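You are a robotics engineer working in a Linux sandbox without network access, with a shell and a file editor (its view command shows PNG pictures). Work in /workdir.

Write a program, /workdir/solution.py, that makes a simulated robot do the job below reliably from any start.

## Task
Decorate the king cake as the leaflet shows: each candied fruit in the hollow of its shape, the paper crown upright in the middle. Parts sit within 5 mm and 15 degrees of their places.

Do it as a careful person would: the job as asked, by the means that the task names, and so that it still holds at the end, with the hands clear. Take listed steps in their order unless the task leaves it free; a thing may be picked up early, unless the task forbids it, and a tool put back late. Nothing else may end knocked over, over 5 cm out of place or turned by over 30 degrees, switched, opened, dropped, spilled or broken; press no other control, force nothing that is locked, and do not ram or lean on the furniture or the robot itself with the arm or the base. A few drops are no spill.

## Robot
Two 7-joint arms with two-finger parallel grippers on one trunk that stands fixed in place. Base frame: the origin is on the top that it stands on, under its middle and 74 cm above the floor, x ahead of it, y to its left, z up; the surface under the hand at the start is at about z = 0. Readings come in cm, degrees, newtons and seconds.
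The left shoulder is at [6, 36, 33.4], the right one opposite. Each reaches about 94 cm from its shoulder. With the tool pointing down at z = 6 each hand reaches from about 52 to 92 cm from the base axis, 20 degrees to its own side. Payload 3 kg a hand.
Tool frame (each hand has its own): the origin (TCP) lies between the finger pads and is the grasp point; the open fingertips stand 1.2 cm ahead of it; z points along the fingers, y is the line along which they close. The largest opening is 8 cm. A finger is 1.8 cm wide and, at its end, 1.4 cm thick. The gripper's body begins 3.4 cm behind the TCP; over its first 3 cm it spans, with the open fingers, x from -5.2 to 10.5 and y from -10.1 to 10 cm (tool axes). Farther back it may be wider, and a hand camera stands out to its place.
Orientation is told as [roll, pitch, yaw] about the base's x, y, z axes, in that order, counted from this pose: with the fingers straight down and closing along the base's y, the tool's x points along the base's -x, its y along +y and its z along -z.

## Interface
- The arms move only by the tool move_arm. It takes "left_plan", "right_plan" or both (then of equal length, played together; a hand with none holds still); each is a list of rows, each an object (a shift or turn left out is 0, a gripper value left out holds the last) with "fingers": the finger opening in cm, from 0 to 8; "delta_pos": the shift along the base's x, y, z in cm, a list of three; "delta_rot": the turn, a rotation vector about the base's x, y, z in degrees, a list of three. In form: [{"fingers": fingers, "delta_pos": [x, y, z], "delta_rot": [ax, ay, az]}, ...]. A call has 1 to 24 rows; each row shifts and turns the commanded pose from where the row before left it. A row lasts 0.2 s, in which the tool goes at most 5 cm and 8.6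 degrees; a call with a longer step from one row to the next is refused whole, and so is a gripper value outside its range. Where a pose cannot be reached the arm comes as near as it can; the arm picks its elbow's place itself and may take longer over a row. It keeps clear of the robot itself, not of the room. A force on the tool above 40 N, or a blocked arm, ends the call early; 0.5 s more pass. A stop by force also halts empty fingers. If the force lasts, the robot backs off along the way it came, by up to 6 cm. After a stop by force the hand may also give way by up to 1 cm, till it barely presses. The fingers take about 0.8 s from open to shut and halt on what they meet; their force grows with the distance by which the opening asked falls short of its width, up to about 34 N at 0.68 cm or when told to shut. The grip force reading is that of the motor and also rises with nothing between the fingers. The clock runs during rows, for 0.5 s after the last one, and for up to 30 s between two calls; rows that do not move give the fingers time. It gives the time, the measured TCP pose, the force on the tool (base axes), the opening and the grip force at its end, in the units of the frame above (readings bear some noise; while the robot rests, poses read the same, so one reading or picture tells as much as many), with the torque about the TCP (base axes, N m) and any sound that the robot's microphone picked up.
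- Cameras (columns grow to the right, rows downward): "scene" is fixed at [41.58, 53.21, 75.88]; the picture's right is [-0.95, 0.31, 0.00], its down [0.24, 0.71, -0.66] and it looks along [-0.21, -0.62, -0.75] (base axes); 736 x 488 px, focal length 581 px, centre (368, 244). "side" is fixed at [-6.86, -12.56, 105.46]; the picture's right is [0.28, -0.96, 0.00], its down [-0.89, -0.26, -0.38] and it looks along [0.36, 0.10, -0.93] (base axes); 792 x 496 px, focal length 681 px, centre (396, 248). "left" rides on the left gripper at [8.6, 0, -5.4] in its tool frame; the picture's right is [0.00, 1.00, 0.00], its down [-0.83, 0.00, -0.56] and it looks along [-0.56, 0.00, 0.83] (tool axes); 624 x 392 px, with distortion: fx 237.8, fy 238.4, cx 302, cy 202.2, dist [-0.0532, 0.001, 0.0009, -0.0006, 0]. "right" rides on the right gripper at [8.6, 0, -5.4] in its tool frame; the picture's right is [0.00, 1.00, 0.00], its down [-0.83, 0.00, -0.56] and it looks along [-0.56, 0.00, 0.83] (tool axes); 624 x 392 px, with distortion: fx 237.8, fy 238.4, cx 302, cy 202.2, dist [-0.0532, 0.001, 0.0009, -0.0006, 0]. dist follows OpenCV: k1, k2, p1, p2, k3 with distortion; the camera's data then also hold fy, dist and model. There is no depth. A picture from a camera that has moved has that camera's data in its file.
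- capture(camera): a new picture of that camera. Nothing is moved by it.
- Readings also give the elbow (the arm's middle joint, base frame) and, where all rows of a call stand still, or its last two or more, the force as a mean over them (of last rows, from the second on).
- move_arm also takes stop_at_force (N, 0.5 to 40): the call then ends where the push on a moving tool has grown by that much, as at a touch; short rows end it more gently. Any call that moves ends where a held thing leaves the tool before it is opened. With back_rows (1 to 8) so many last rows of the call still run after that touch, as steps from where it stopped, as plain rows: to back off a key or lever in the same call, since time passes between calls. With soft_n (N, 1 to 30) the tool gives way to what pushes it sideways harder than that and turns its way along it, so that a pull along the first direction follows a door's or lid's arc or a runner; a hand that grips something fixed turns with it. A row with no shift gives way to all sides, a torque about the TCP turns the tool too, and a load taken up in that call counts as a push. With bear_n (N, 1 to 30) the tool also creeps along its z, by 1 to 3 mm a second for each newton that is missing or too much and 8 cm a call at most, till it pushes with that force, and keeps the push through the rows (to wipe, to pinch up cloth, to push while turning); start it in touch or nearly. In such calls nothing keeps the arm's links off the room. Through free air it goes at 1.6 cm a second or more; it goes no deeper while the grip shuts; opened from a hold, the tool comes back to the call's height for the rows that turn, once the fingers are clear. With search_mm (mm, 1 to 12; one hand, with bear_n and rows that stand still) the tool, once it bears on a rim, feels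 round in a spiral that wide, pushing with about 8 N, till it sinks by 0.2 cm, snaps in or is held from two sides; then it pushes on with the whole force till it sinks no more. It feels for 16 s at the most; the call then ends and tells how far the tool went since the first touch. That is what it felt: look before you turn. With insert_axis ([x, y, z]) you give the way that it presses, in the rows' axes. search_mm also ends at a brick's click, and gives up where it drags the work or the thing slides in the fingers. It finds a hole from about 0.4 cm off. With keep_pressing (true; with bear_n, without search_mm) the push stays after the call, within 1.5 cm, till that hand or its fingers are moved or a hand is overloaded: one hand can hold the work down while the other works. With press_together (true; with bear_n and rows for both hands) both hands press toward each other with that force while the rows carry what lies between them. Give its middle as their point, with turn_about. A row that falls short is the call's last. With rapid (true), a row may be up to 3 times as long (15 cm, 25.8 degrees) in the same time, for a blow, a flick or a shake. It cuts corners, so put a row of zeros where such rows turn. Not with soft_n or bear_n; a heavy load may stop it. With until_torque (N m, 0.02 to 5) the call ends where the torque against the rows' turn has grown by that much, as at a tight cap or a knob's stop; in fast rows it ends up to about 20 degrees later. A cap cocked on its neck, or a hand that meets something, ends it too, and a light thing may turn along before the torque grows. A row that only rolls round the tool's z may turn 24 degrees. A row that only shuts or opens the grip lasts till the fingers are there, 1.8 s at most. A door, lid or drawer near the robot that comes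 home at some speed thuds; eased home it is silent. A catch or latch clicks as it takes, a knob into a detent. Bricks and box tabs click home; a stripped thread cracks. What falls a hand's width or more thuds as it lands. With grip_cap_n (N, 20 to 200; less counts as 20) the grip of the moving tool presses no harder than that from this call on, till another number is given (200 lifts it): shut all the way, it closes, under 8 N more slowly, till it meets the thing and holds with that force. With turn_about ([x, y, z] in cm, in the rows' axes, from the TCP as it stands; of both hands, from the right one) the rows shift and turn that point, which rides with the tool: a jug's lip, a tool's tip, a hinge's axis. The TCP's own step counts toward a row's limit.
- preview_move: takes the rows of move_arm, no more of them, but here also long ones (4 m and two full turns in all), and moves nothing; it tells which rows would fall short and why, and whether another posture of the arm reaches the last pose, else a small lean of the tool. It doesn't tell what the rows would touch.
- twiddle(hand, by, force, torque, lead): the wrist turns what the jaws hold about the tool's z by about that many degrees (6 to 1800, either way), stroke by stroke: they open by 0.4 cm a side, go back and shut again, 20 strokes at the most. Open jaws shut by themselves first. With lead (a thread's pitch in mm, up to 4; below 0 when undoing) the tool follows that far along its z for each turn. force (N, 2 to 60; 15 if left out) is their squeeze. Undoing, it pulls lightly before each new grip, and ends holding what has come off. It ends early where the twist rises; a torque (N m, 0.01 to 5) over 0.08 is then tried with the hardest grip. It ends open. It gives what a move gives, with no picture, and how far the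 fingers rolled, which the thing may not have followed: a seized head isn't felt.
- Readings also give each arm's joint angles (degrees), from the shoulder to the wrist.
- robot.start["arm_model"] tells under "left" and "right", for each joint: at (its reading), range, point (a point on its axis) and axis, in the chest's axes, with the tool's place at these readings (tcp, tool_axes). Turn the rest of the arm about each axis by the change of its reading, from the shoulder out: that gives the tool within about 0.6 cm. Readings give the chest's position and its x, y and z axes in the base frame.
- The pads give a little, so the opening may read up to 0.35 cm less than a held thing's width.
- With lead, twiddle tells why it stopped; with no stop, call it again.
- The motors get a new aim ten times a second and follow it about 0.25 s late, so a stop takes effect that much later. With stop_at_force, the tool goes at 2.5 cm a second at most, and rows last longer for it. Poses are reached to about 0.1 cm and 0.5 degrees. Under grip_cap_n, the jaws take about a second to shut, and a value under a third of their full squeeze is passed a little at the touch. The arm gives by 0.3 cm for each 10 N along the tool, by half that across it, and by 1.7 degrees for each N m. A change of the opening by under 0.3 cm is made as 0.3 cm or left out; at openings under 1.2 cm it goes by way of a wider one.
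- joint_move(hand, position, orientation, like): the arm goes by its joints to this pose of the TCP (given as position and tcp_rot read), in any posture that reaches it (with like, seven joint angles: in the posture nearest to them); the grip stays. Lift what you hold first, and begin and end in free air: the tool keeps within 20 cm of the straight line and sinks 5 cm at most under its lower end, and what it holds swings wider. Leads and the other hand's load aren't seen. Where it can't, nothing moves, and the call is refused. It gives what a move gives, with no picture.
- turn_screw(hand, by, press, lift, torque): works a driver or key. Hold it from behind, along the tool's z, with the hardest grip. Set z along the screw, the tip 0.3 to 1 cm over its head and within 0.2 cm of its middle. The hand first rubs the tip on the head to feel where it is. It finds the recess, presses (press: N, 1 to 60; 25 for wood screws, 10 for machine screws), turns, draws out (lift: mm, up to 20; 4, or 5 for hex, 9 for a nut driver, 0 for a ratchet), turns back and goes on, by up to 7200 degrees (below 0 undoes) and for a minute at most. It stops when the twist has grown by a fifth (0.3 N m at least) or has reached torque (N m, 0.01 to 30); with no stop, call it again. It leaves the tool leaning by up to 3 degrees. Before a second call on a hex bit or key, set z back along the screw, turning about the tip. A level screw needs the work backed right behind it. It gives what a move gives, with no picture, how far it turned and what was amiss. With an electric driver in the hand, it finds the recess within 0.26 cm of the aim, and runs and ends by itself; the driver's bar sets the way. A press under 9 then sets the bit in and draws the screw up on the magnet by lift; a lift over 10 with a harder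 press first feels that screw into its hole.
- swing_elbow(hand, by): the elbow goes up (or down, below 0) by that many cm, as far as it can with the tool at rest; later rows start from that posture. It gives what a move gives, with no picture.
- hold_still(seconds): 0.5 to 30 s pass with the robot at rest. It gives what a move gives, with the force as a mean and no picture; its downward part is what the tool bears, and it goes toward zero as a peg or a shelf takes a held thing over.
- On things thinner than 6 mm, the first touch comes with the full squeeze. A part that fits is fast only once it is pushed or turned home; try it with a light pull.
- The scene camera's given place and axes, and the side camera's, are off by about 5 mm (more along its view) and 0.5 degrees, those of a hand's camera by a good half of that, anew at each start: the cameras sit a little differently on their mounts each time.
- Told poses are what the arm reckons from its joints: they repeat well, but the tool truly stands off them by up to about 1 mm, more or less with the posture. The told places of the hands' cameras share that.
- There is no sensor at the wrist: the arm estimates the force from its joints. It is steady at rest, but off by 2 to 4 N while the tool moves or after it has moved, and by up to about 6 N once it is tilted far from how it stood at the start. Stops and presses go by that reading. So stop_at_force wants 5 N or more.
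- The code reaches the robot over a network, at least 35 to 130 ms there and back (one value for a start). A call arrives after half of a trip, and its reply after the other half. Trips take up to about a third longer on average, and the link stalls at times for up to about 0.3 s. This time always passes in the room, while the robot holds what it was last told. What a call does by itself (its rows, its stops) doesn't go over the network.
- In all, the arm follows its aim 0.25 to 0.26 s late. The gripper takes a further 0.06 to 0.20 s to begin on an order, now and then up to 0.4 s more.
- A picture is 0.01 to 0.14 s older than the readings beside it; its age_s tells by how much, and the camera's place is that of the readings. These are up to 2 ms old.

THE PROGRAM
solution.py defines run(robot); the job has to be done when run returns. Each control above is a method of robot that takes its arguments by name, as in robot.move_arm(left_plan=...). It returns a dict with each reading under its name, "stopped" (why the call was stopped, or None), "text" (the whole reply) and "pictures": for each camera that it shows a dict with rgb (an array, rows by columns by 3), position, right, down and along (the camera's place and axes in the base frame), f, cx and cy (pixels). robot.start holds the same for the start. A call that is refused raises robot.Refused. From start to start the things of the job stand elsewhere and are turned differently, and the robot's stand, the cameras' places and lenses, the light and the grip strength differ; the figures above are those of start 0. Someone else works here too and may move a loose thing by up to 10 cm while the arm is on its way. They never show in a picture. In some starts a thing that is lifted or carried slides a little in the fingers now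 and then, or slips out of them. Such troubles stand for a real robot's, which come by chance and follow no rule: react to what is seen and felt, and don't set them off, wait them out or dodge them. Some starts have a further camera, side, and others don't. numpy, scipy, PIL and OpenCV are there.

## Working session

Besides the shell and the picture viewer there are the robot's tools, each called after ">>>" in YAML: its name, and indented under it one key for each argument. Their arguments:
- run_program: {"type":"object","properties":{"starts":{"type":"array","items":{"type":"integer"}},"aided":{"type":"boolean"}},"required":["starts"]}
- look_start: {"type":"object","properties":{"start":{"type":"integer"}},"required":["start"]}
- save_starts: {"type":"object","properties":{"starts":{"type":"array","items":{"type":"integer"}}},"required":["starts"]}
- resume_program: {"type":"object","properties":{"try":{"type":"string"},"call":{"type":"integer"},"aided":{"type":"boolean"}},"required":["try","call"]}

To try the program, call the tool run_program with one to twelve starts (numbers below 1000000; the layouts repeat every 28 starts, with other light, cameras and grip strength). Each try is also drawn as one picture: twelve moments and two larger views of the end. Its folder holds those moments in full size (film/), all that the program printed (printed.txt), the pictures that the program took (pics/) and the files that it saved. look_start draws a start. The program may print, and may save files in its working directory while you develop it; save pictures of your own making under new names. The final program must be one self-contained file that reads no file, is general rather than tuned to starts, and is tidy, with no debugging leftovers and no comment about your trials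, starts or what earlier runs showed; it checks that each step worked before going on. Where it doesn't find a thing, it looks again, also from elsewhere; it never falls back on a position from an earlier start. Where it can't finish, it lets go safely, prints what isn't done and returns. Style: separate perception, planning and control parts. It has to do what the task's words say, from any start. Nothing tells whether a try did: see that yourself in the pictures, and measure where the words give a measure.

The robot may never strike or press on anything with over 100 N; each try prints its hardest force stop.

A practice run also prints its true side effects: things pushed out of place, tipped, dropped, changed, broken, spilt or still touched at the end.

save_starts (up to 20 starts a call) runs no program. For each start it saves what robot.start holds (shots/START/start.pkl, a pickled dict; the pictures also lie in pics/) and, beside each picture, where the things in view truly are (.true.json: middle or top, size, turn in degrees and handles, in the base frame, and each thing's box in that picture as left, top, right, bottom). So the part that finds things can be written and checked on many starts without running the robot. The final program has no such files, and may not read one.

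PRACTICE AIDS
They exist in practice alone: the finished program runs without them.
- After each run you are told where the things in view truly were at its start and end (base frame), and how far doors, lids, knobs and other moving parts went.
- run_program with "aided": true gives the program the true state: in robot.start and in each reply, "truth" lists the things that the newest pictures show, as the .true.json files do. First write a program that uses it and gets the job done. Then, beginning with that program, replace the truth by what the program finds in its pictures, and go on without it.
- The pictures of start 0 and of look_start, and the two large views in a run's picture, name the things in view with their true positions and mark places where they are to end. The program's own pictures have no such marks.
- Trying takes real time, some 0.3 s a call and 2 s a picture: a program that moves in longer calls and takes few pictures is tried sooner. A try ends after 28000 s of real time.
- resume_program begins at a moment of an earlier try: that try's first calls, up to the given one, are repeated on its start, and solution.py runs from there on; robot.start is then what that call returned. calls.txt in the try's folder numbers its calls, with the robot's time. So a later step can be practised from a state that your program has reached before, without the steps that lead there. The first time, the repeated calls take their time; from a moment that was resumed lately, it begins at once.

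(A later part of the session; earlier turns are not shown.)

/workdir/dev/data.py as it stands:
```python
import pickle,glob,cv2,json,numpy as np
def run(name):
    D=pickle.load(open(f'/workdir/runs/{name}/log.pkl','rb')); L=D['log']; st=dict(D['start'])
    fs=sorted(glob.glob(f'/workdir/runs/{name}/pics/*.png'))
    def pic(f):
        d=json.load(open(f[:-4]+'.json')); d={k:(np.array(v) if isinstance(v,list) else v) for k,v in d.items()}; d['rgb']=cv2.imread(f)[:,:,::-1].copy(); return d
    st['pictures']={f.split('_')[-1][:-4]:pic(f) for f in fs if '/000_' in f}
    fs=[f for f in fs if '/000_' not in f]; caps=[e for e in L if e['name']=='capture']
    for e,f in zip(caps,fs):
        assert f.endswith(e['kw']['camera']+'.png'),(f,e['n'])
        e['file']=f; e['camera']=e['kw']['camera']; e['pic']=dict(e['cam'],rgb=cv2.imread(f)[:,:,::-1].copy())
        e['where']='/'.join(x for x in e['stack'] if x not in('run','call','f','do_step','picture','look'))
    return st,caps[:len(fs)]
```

View /workdir/dev/t.png

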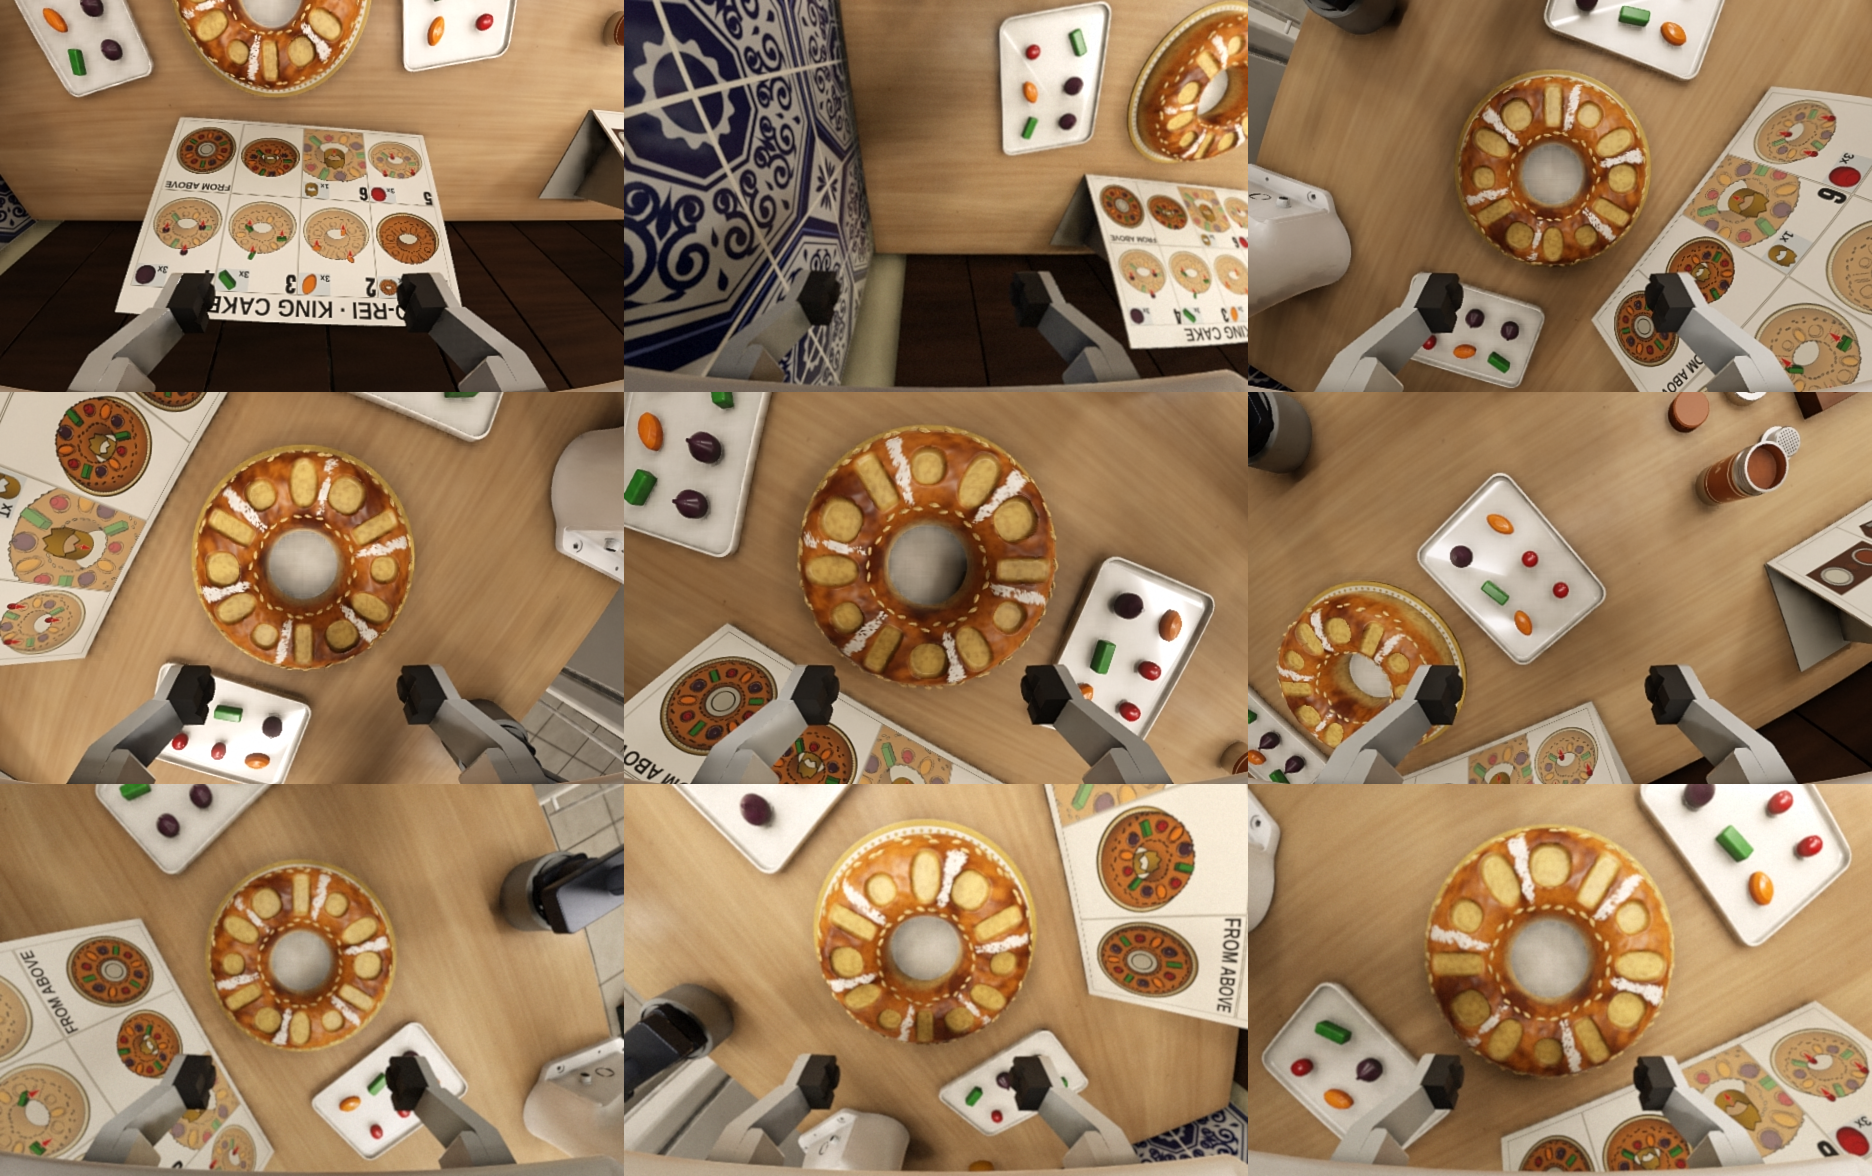

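View /workdir/dev/z.png

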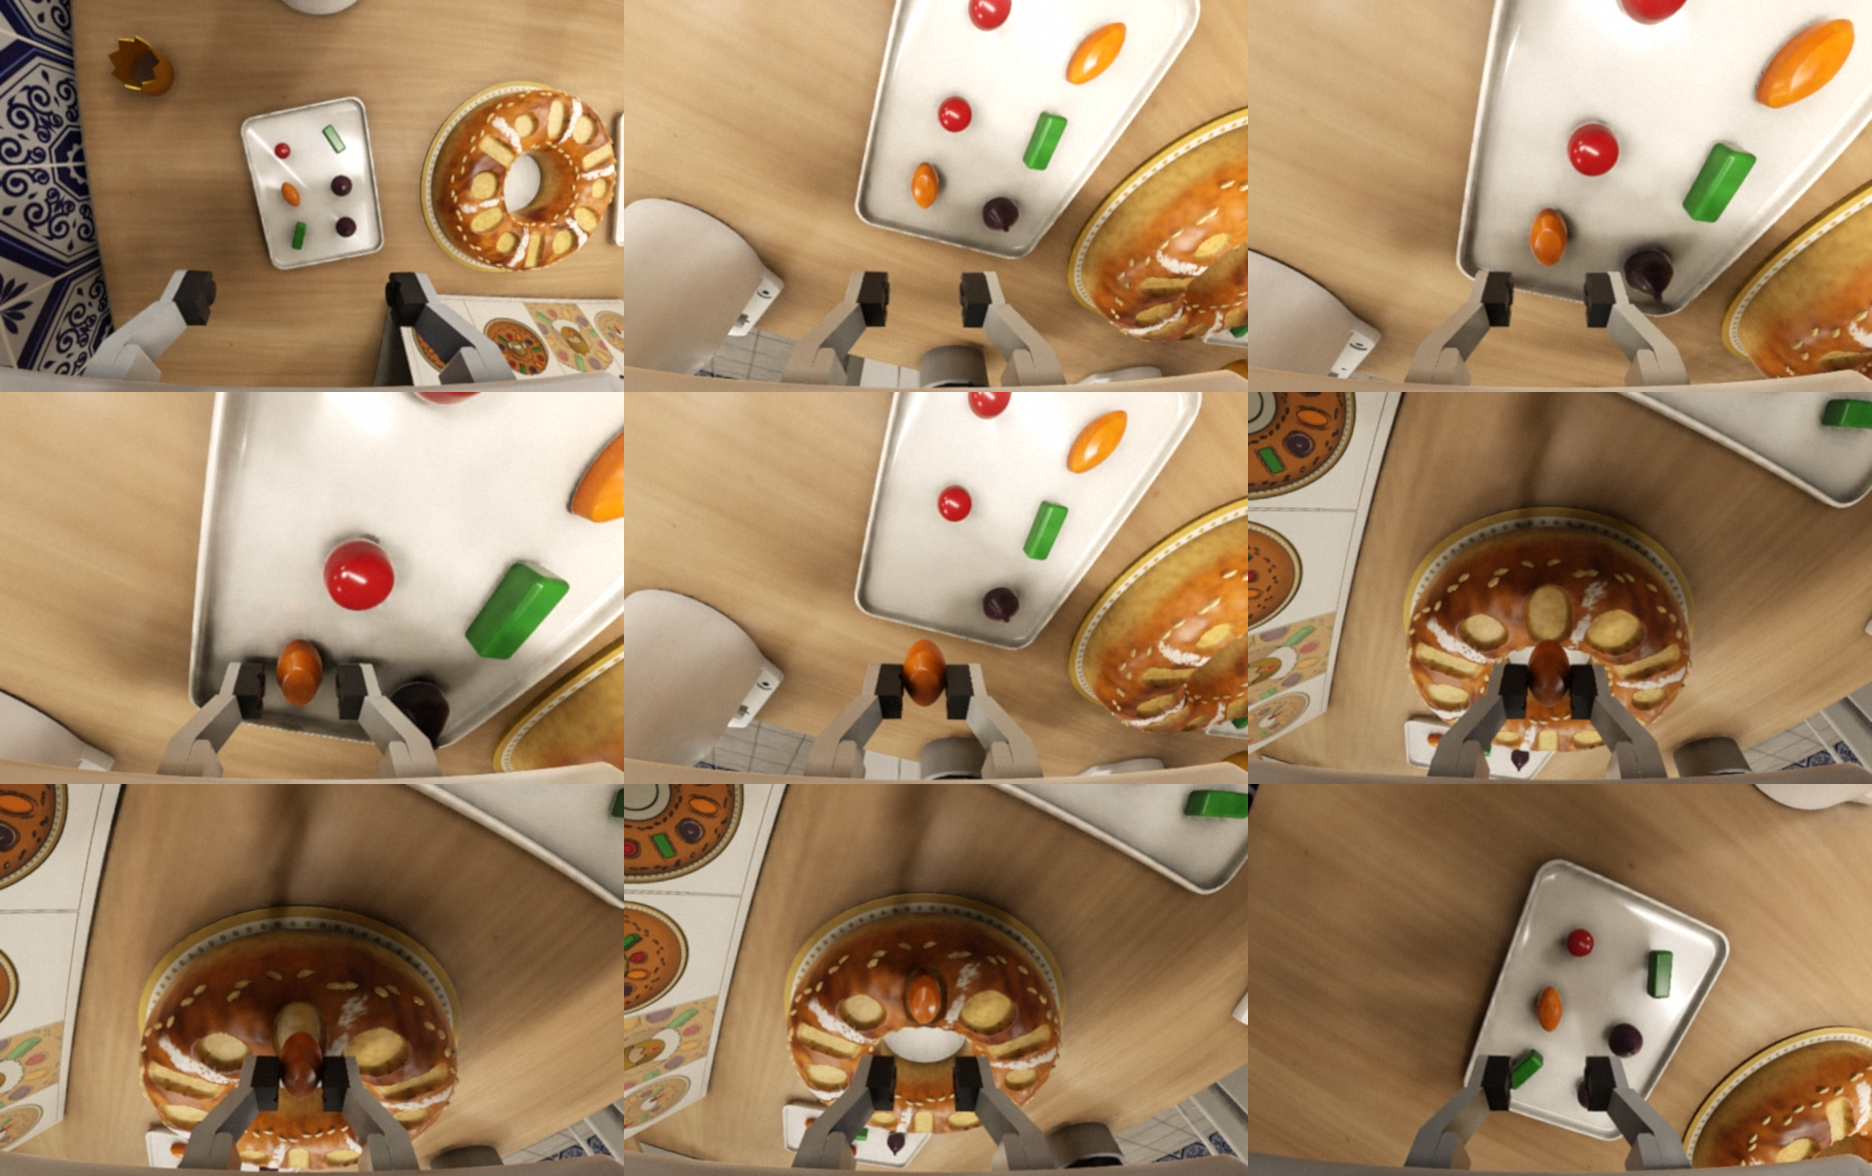

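```bash
cd /workdir && python3 - <<'EOF'
import sys; sys.path.insert(0,'dev')
import data,cv2,numpy as np
st,C=data.run('013_start18')
for i,c in enumerate(C): print(i,c['n'],c['where'][-22:],end=' | ')
rows=[]
for a in (len(C)-6,):
    ims=[c['pic']['rgb'][:,:,::-1] for c in C[a:a+6]]
st0,C0=data.run('013_start0')
ims+=[c['pic']['rgb'][:,:,::-1] for c in C0[-6:]]
cv2.imwrite('dev/t.png',np.vstack([np.hstack(ims[i:i+3]) for i in range(0,12,3)]))
idx=[i for i,c in enumerate(C) if c['where'].endswith('pick_up')]
rows=[]
for i in idx[1:12:2]:
    rows.append(np.hstack([c['pic']['rgb'][130:370,170:440,::-1] for c in C[i-3:i+4]]))
cv2.imwrite('dev/z.png',np.vstack(rows))
EOF
cat runs/013_start18/printed.txt | cut -c1-150; grep -n SLIDE runs/*/printed.txt | cut -c1-220;  grep -n "held not" runs/*/printed.txt | cut -c1-220
```

```text
0 2 survey | 1 4 survey | 2 9 /circle_cake/look_from | 3 11 /circle_cake/look_from | 4 13 /circle_cake/look_from | 5 15 rvey/look_at/look_from | 6 18 /circle_cake/look_from | 7 20 /circle_cake/look_from | 8 22 /circle_cake/look_from | 9 24 rvey/look_at/look_from | 10 27 pick_up/sight | 11 29 pick_up/sight | 12 31 pick_up/sight | 13 48 pick_up | 14 51 set_down | 15 53 set_down | 16 57 set_down | 17 62 pick_up/sight | 18 64 pick_up/sight | 19 66 pick_up/sight | 20 83 pick_up | 21 85 set_down | 22 87 set_down | 23 91 set_down | 24 95 pick_up/sight | 25 97 pick_up/sight | 26 99 pick_up/sight | 27 116 pick_up | 28 119 set_down | 29 121 set_down | 30 125 set_down | 31 128 pick_up/sight | 32 130 pick_up/sight | 33 132 pick_up/sight | 34 149 pick_up | 35 151 set_down | 36 153 set_down | 37 157 set_down | 38 160 pick_up/sight | 39 162 pick_up/sight | 40 164 pick_up/sight | 41 181 pick_up | 42 183 set_down | 43 185 set_down | 44 189 set_down | 45 194 pick_up/sight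 | 46 196 pick_up/sight | 47 198 pick_up/sight | 48 215 pick_up | 49 217 set_down | 50 219 set_down | 51 223 set_down | 52 226 pick_up/sight | 53 228 pick_up/sight | 54 230 pick_up/sight | 55 247 pick_up | 56 249 set_down | 57 251 set_down | 58 255 set_down | 59 259 pick_up/sight | 60 261 pick_up/sight | 61 263 pick_up/sight | 62 280 pick_up | 63 282 set_down | 64 284 set_down | 65 288 set_down | 66 291 pick_up/sight | 67 293 pick_up/sight | 68 295 pick_up/sight | 69 312 pick_up | 70 314 set_down | 71 316 set_down | 72 320 set_down | 73 325 pick_up/sight | 74 327 pick_up/sight | 75 329 pick_up/sight | 76 346 pick_up | 77 348 set_down | 78 350 set_down | 79 354 set_down | 80 357 pick_up/sight | 81 359 pick_up/sight | 82 361 pick_up/sight | 83 378 pick_up | 84 380 set_down | 85 382 set_down | 86 386 set_down | 87 389 pick_up/sight | 88 391 pick_up/sight | 89 393 pick_up/sight | 90 410 pick_up | 91 412 set_down | 92 414 set_down | 93 418 set_down | 94 422 pick_up/sight | 95 424 pick_up/sight | 96 426 pick_up/sight | 97 433 pick_up | 98 435 set_down | 99 437 set_down | 100 442 search | 101 443 search | 102 444 search | 103 445 search | #24 orange r-10 c6 [32.9 27. ] [4 4 4 4 4 4 5] grip 1.96 3.7N off [0.   0.03 0.05] 0
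#57 orange l+42 c10 [21.6 33.6] [4 4 4 4 4 4 4] grip 1.92 3.8N off [ 0.   -0.    0.05] 0
#91 orange l+10 c3 [ 31.4 -22.3] [4 4 4 4 4 4 4] grip 1.92 4.1N off [0.1  0.07 0.05] 5
#125 pumpki l+30 c8 [27.4 27.2] [8 8 8 8 7 8 7] grip 1.44 7.7N off [ 0.   -0.07  0.1 ] 0
#157 pumpki l+0 c1 [ 26.9 -14.5] [7 8 8 8 8 8 8] grip 1.4 7.6N off [0.   0.07 0.1 ] 0
#189 pumpki r+0 c2 [ 37.1 -23.4] [7 8 8 8 7 8 8] grip 1.4 7.5N off [-0.1  0.   0.1] 0
#223 fig r+0 c1 [ 38.3 -17. ] [3 3 4 4 4 3 4] grip 2.68 4.0N off [-0.03  0.    0.  ] 0
#255 fig r+30 c7 [21.1 27.2] [4 4 4 4 4 4 4] grip 2.68 4.6N off [0.03 0.   0.  ] 0
#288 fig r-10 c2 [ 32.8 -15.7] [3 4 4 4 4 4 4] grip 2.68 4.1N off [0. 0. 0.] 0
#320 cherry l-10 c2 [ 25.8 -21.1] [2 6 6 3 9 2 3] grip 1.96 6.2N off [-0.07  0.    0.05] 0
#354 cherry l-20 c4 [32.8 33.7] [6 3 6 5 3 10 2] grip 2.04 3.3N off [ 0.07 -0.    0.05] 0
#386 cherry l+30 c6 [27.2 33.5] [10 2 2 7 3 6 3] grip 2.0 6.2N off [0.   0.   0.05] 0
#418 paper  r+42 c10 [ 24.2 -39.5] [2 7] grip 5.32 4.8N Trying again: the right hand did not get there: stopped in row 2 (right hand): the force on th
calls 445 pics 104 cpu 22 sim 513.6
runs/013_start1/printed.txt:5:#152 pumpki r-20 c3 [ 33.8 -37.3] [7 7 7 7 8 7 7] grip 1.43 7.1N    SLIDE pumpkin strip [0.12 0.11 0.21] tilt 1 call 178
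runs/013_start9/printed.txt:4:#117 orange r+42 c8 [ 48.8 -11. ] [4 32 7 3 8 4 8] grip 1.84 2.7N    SLIDE orange [ 0.08 -0.07  0.09] tilt 180 call 146
runs/013_start9/printed.txt:5:   SLIDE orange [0.04 0.08 0.01] tilt 180 call 150
runs/013_start9/printed.txt:6:   SLIDE orange [-0.07 -0.01  0.11] tilt 180 call 152
runs/009_start0/printed.txt:16:#104 fig l+10 c3 [ 34.3 -32.8] grip 2.36 21.1N    held not in truth
runs/009_start0/printed.txt:18:#115 fig r+0 c2 [ 40.  -31.9] grip 2.43 23.2N    held not in truthTraceback (most recent call last):
  File "<stdin>", line 10, in <module>
    return _nx.concatenate(arrs, 1, dtype=dtype, casting=casting)
           ~~~~~~~~~~~~~~~^^^^^^^^^^^^^^^^^^^^^^^^^^^^^^^^^^^^^^^
ValueError: all the input array dimensions except for the concatenation axis must match exactly, but along dimension 0, the array at index 0 has size 392 and the array at index 2 has size 488
```

View /workdir/dev/t.png

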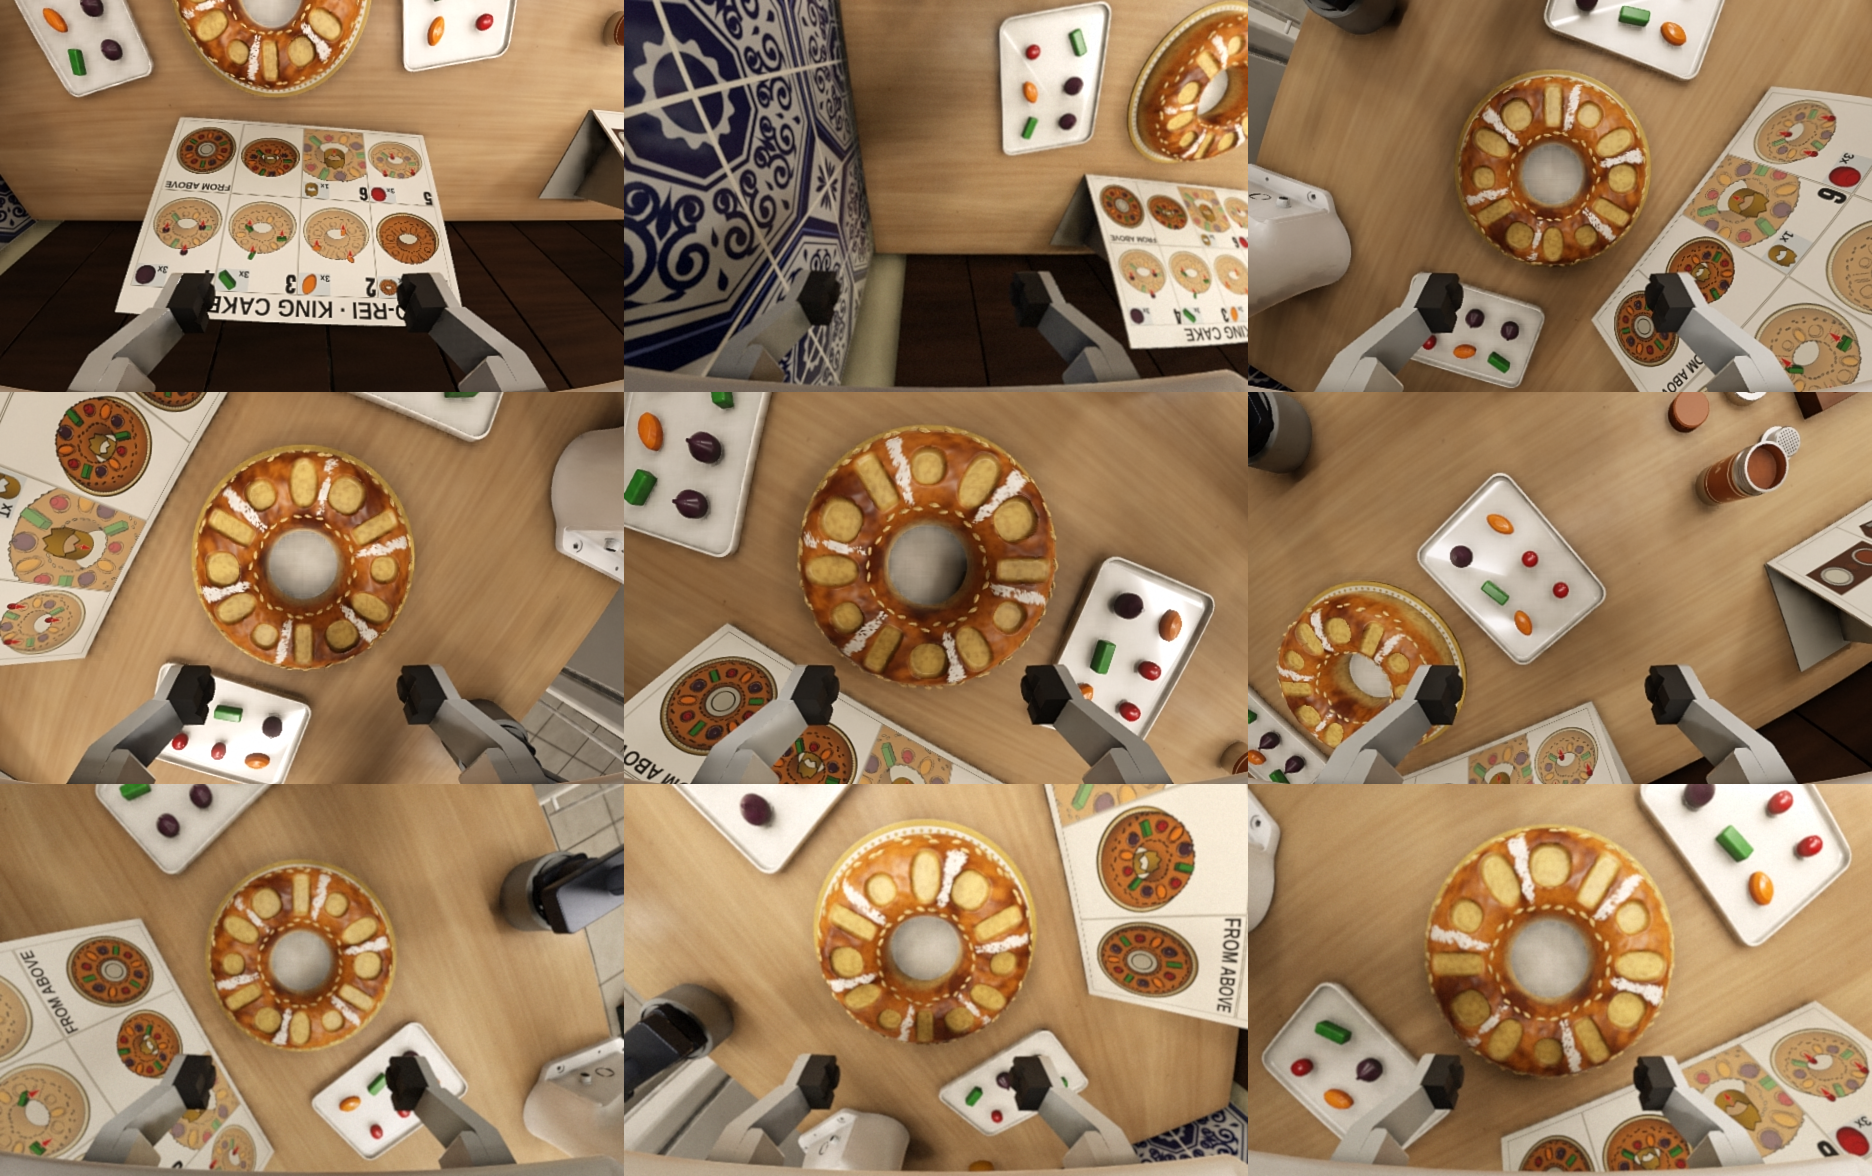

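View /workdir/dev/z.png

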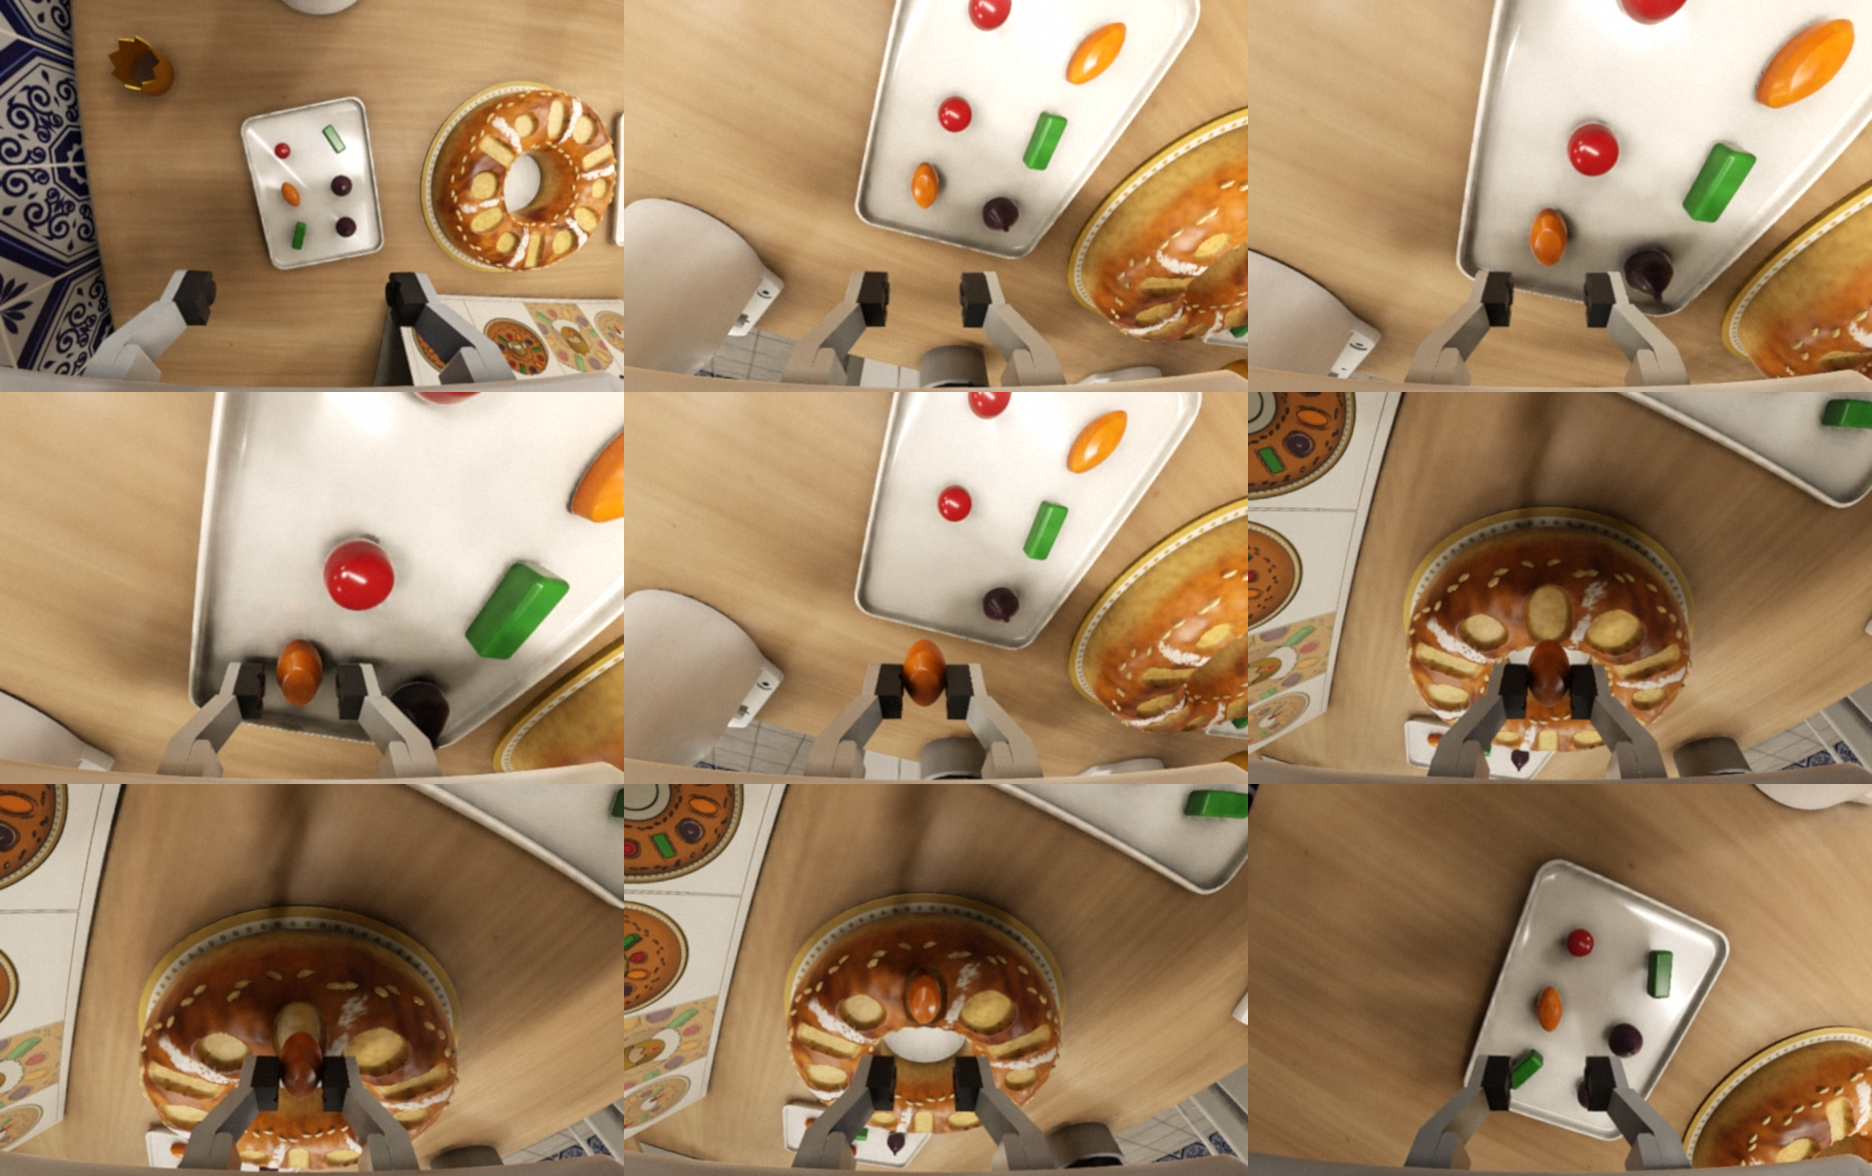

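```bash
cd /workdir && python3 - <<'EOF'
import sys; sys.path.insert(0,'dev')
import data,cv2,numpy as np
st,C=data.run('013_start18')
ims=[c['pic']['rgb'][:,:,::-1] for c in C[94:100]]
cv2.imwrite('dev/t.png',np.vstack([np.hstack(ims[i:i+3]) for i in range(0,6,3)]))
rows=[]
for i in (20,34,55,62,76,83):
    rows.append(np.hstack([c['pic']['rgb'][140:350,180:430,::-1] for c in C[i-3:i+4]]))
cv2.imwrite('dev/z.png',np.vstack(rows))
EOF
cut -c1-190 runs/013_start9/printed.txt | head -40
```

```text
#25 orange r-10 c3 [ 32.2 -70. ] [32S 4 4 4 4 4 5] grip 1.86 4.5N off [-0.1  -0.13  0.05] 0
#57 orange l+20 c4 [28.4 -7.9] [5 35 8 3 8 3 8] grip 1.84 2.9N Trying again: joint_move was refused: it found no way there; nothing moved.
#85 orange l+0 c2 [ 38.7 -16. ] [8 6 8 5 5 16 8] grip 1.92 6.2N off [-0.    0.03  0.05] 0
#117 orange r+42 c8 [ 48.8 -11. ] [4 32 7 3 8 4 8] grip 1.84 2.7N    SLIDE orange [ 0.08 -0.07  0.09] tilt 180 call 146
   SLIDE orange [0.04 0.08 0.01] tilt 180 call 150
   SLIDE orange [-0.07 -0.01  0.11] tilt 180 call 152
off [-0.    0.    0.05] 1
#156 pumpki r+30 c8 [ 24.5 -65.2] [16 17 16 16 16 17 17] grip 1.41 15.7N off [0.   0.07 0.1 ] 0
#188 pumpki r+0 c1 [ 37.8 -68.3] [16 16 16 16 16 16 16] grip 1.41 16.0N off [-0.1  0.   0.1] 0
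#220 pumpki l-10 c2 [ 33.3 -15.1] [16 16 16 16 16 16 16] grip 1.41 16.2N Trying again: joint_move was refused: it found no way there; nothing moved.
#253 pumpki l+10 c2 [ 33.3 -15.1] [16 16 16 12 15 16 16] grip 1.41 15.9N Trying again: joint_move was refused: it found no way there; nothing moved.
#285 pumpki l+10 c3 [ 33.2 -15. ] [16 16 16 16 13 16 16] grip 1.41 15.6N Trying again: joint_move was refused: it found no way there; nothing moved.
#317 pumpki l-10 c3 [ 33.2 -15. ] [16 16 16 16 16 16 16] grip 1.41 15.9N Trying again: joint_move was refused: it found no way there; nothing moved.
#349 pumpki l+0 c3 [ 33.2 -15. ] [16 16 16 16 16 15 13] grip 1.41 16.6N Trying again: joint_move was refused: it found no way there; nothing moved.
#381 fig r-20 c3 [ 35.8 -62.1] [4 4 4 4 4 4 5] grip 2.7 4.5N off [0.1 0.1 0. ] 0
#413 fig r+0 c1 [ 30.3 -63.5] [4 4 4 4 5 4 4] grip 2.7 3.6N off [0.03 0.1  0.  ] 0
#445 fig l+20 c4 [ 27.1 -14.2] [4 4 4 5 4 4 4] grip 2.7 4.4N Trying again: joint_move was refused: it found no way there; nothing moved.
#479 fig l+20 c4 [ 27.  -14.2] [4 5 4 4 4 4 4] grip 2.7 4.0N off [-0.03  0.1   0.  ] 0
#511 cherry l+0 c1 [39.5 -9.3] [3 6 6 2 27 0 0] Trying again: the fingers met nothing.
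#537 cherry l+0 c1 [39.5 -9.3] [0 0 0 0 0 0 0] Trying again: the fingers met nothing.
#562 cherry l+0 c1 [39.5 -9.3] [0 0 0 0 0 0 0] Trying again: the fingers met nothing.
#587 cherry l+0 c1 [39.5 -9.3] [0 0 0 0 0 0 0] Trying again: the fingers met nothing.
#612 cherry l+0 c1 [39.5 -9.3] [0 0 0 0 0 0 0] Trying again: the fingers met nothing.
#637 cherry l+0 c1 [39.5 -9.3] [0 0 0 0 0 0 0] Trying again: the fingers met nothing.
#662 cherry l+0 c1 [39.5 -9.3] [0 0 0 0 0 0 0] Trying again: the fingers met nothing.
#687 cherry l+0 c1 [39.5 -9.3] [0 0 0 0 0 0 0] Trying again: the fingers met nothing.
#712 cherry l+0 c1 [39.5 -9.3] [0 0 0 0 0 0 0] Trying again: the fingers met nothing.
#737 cherry l+0 c1 [39.5 -9.3] [0 0 0 0 0 0 0] Trying again: the fingers met nothing.
#762 cherry l+0 c1 [39.5 -9.3] [0 0 0 0 0 0 0] Trying again: the fingers met nothing.
#787 cherry l+0 c1 [39.5 -9.3] [0 0 0 0 0 0 0] Trying again: the fingers met nothing.
#812 paper  r+20 c6 [ 14.9 -84.7] [3 4] grip 5.34 4.6N off [0.  0.1 0.1] 0
calls 837 pics 161 cpu 37 sim 915.4
```

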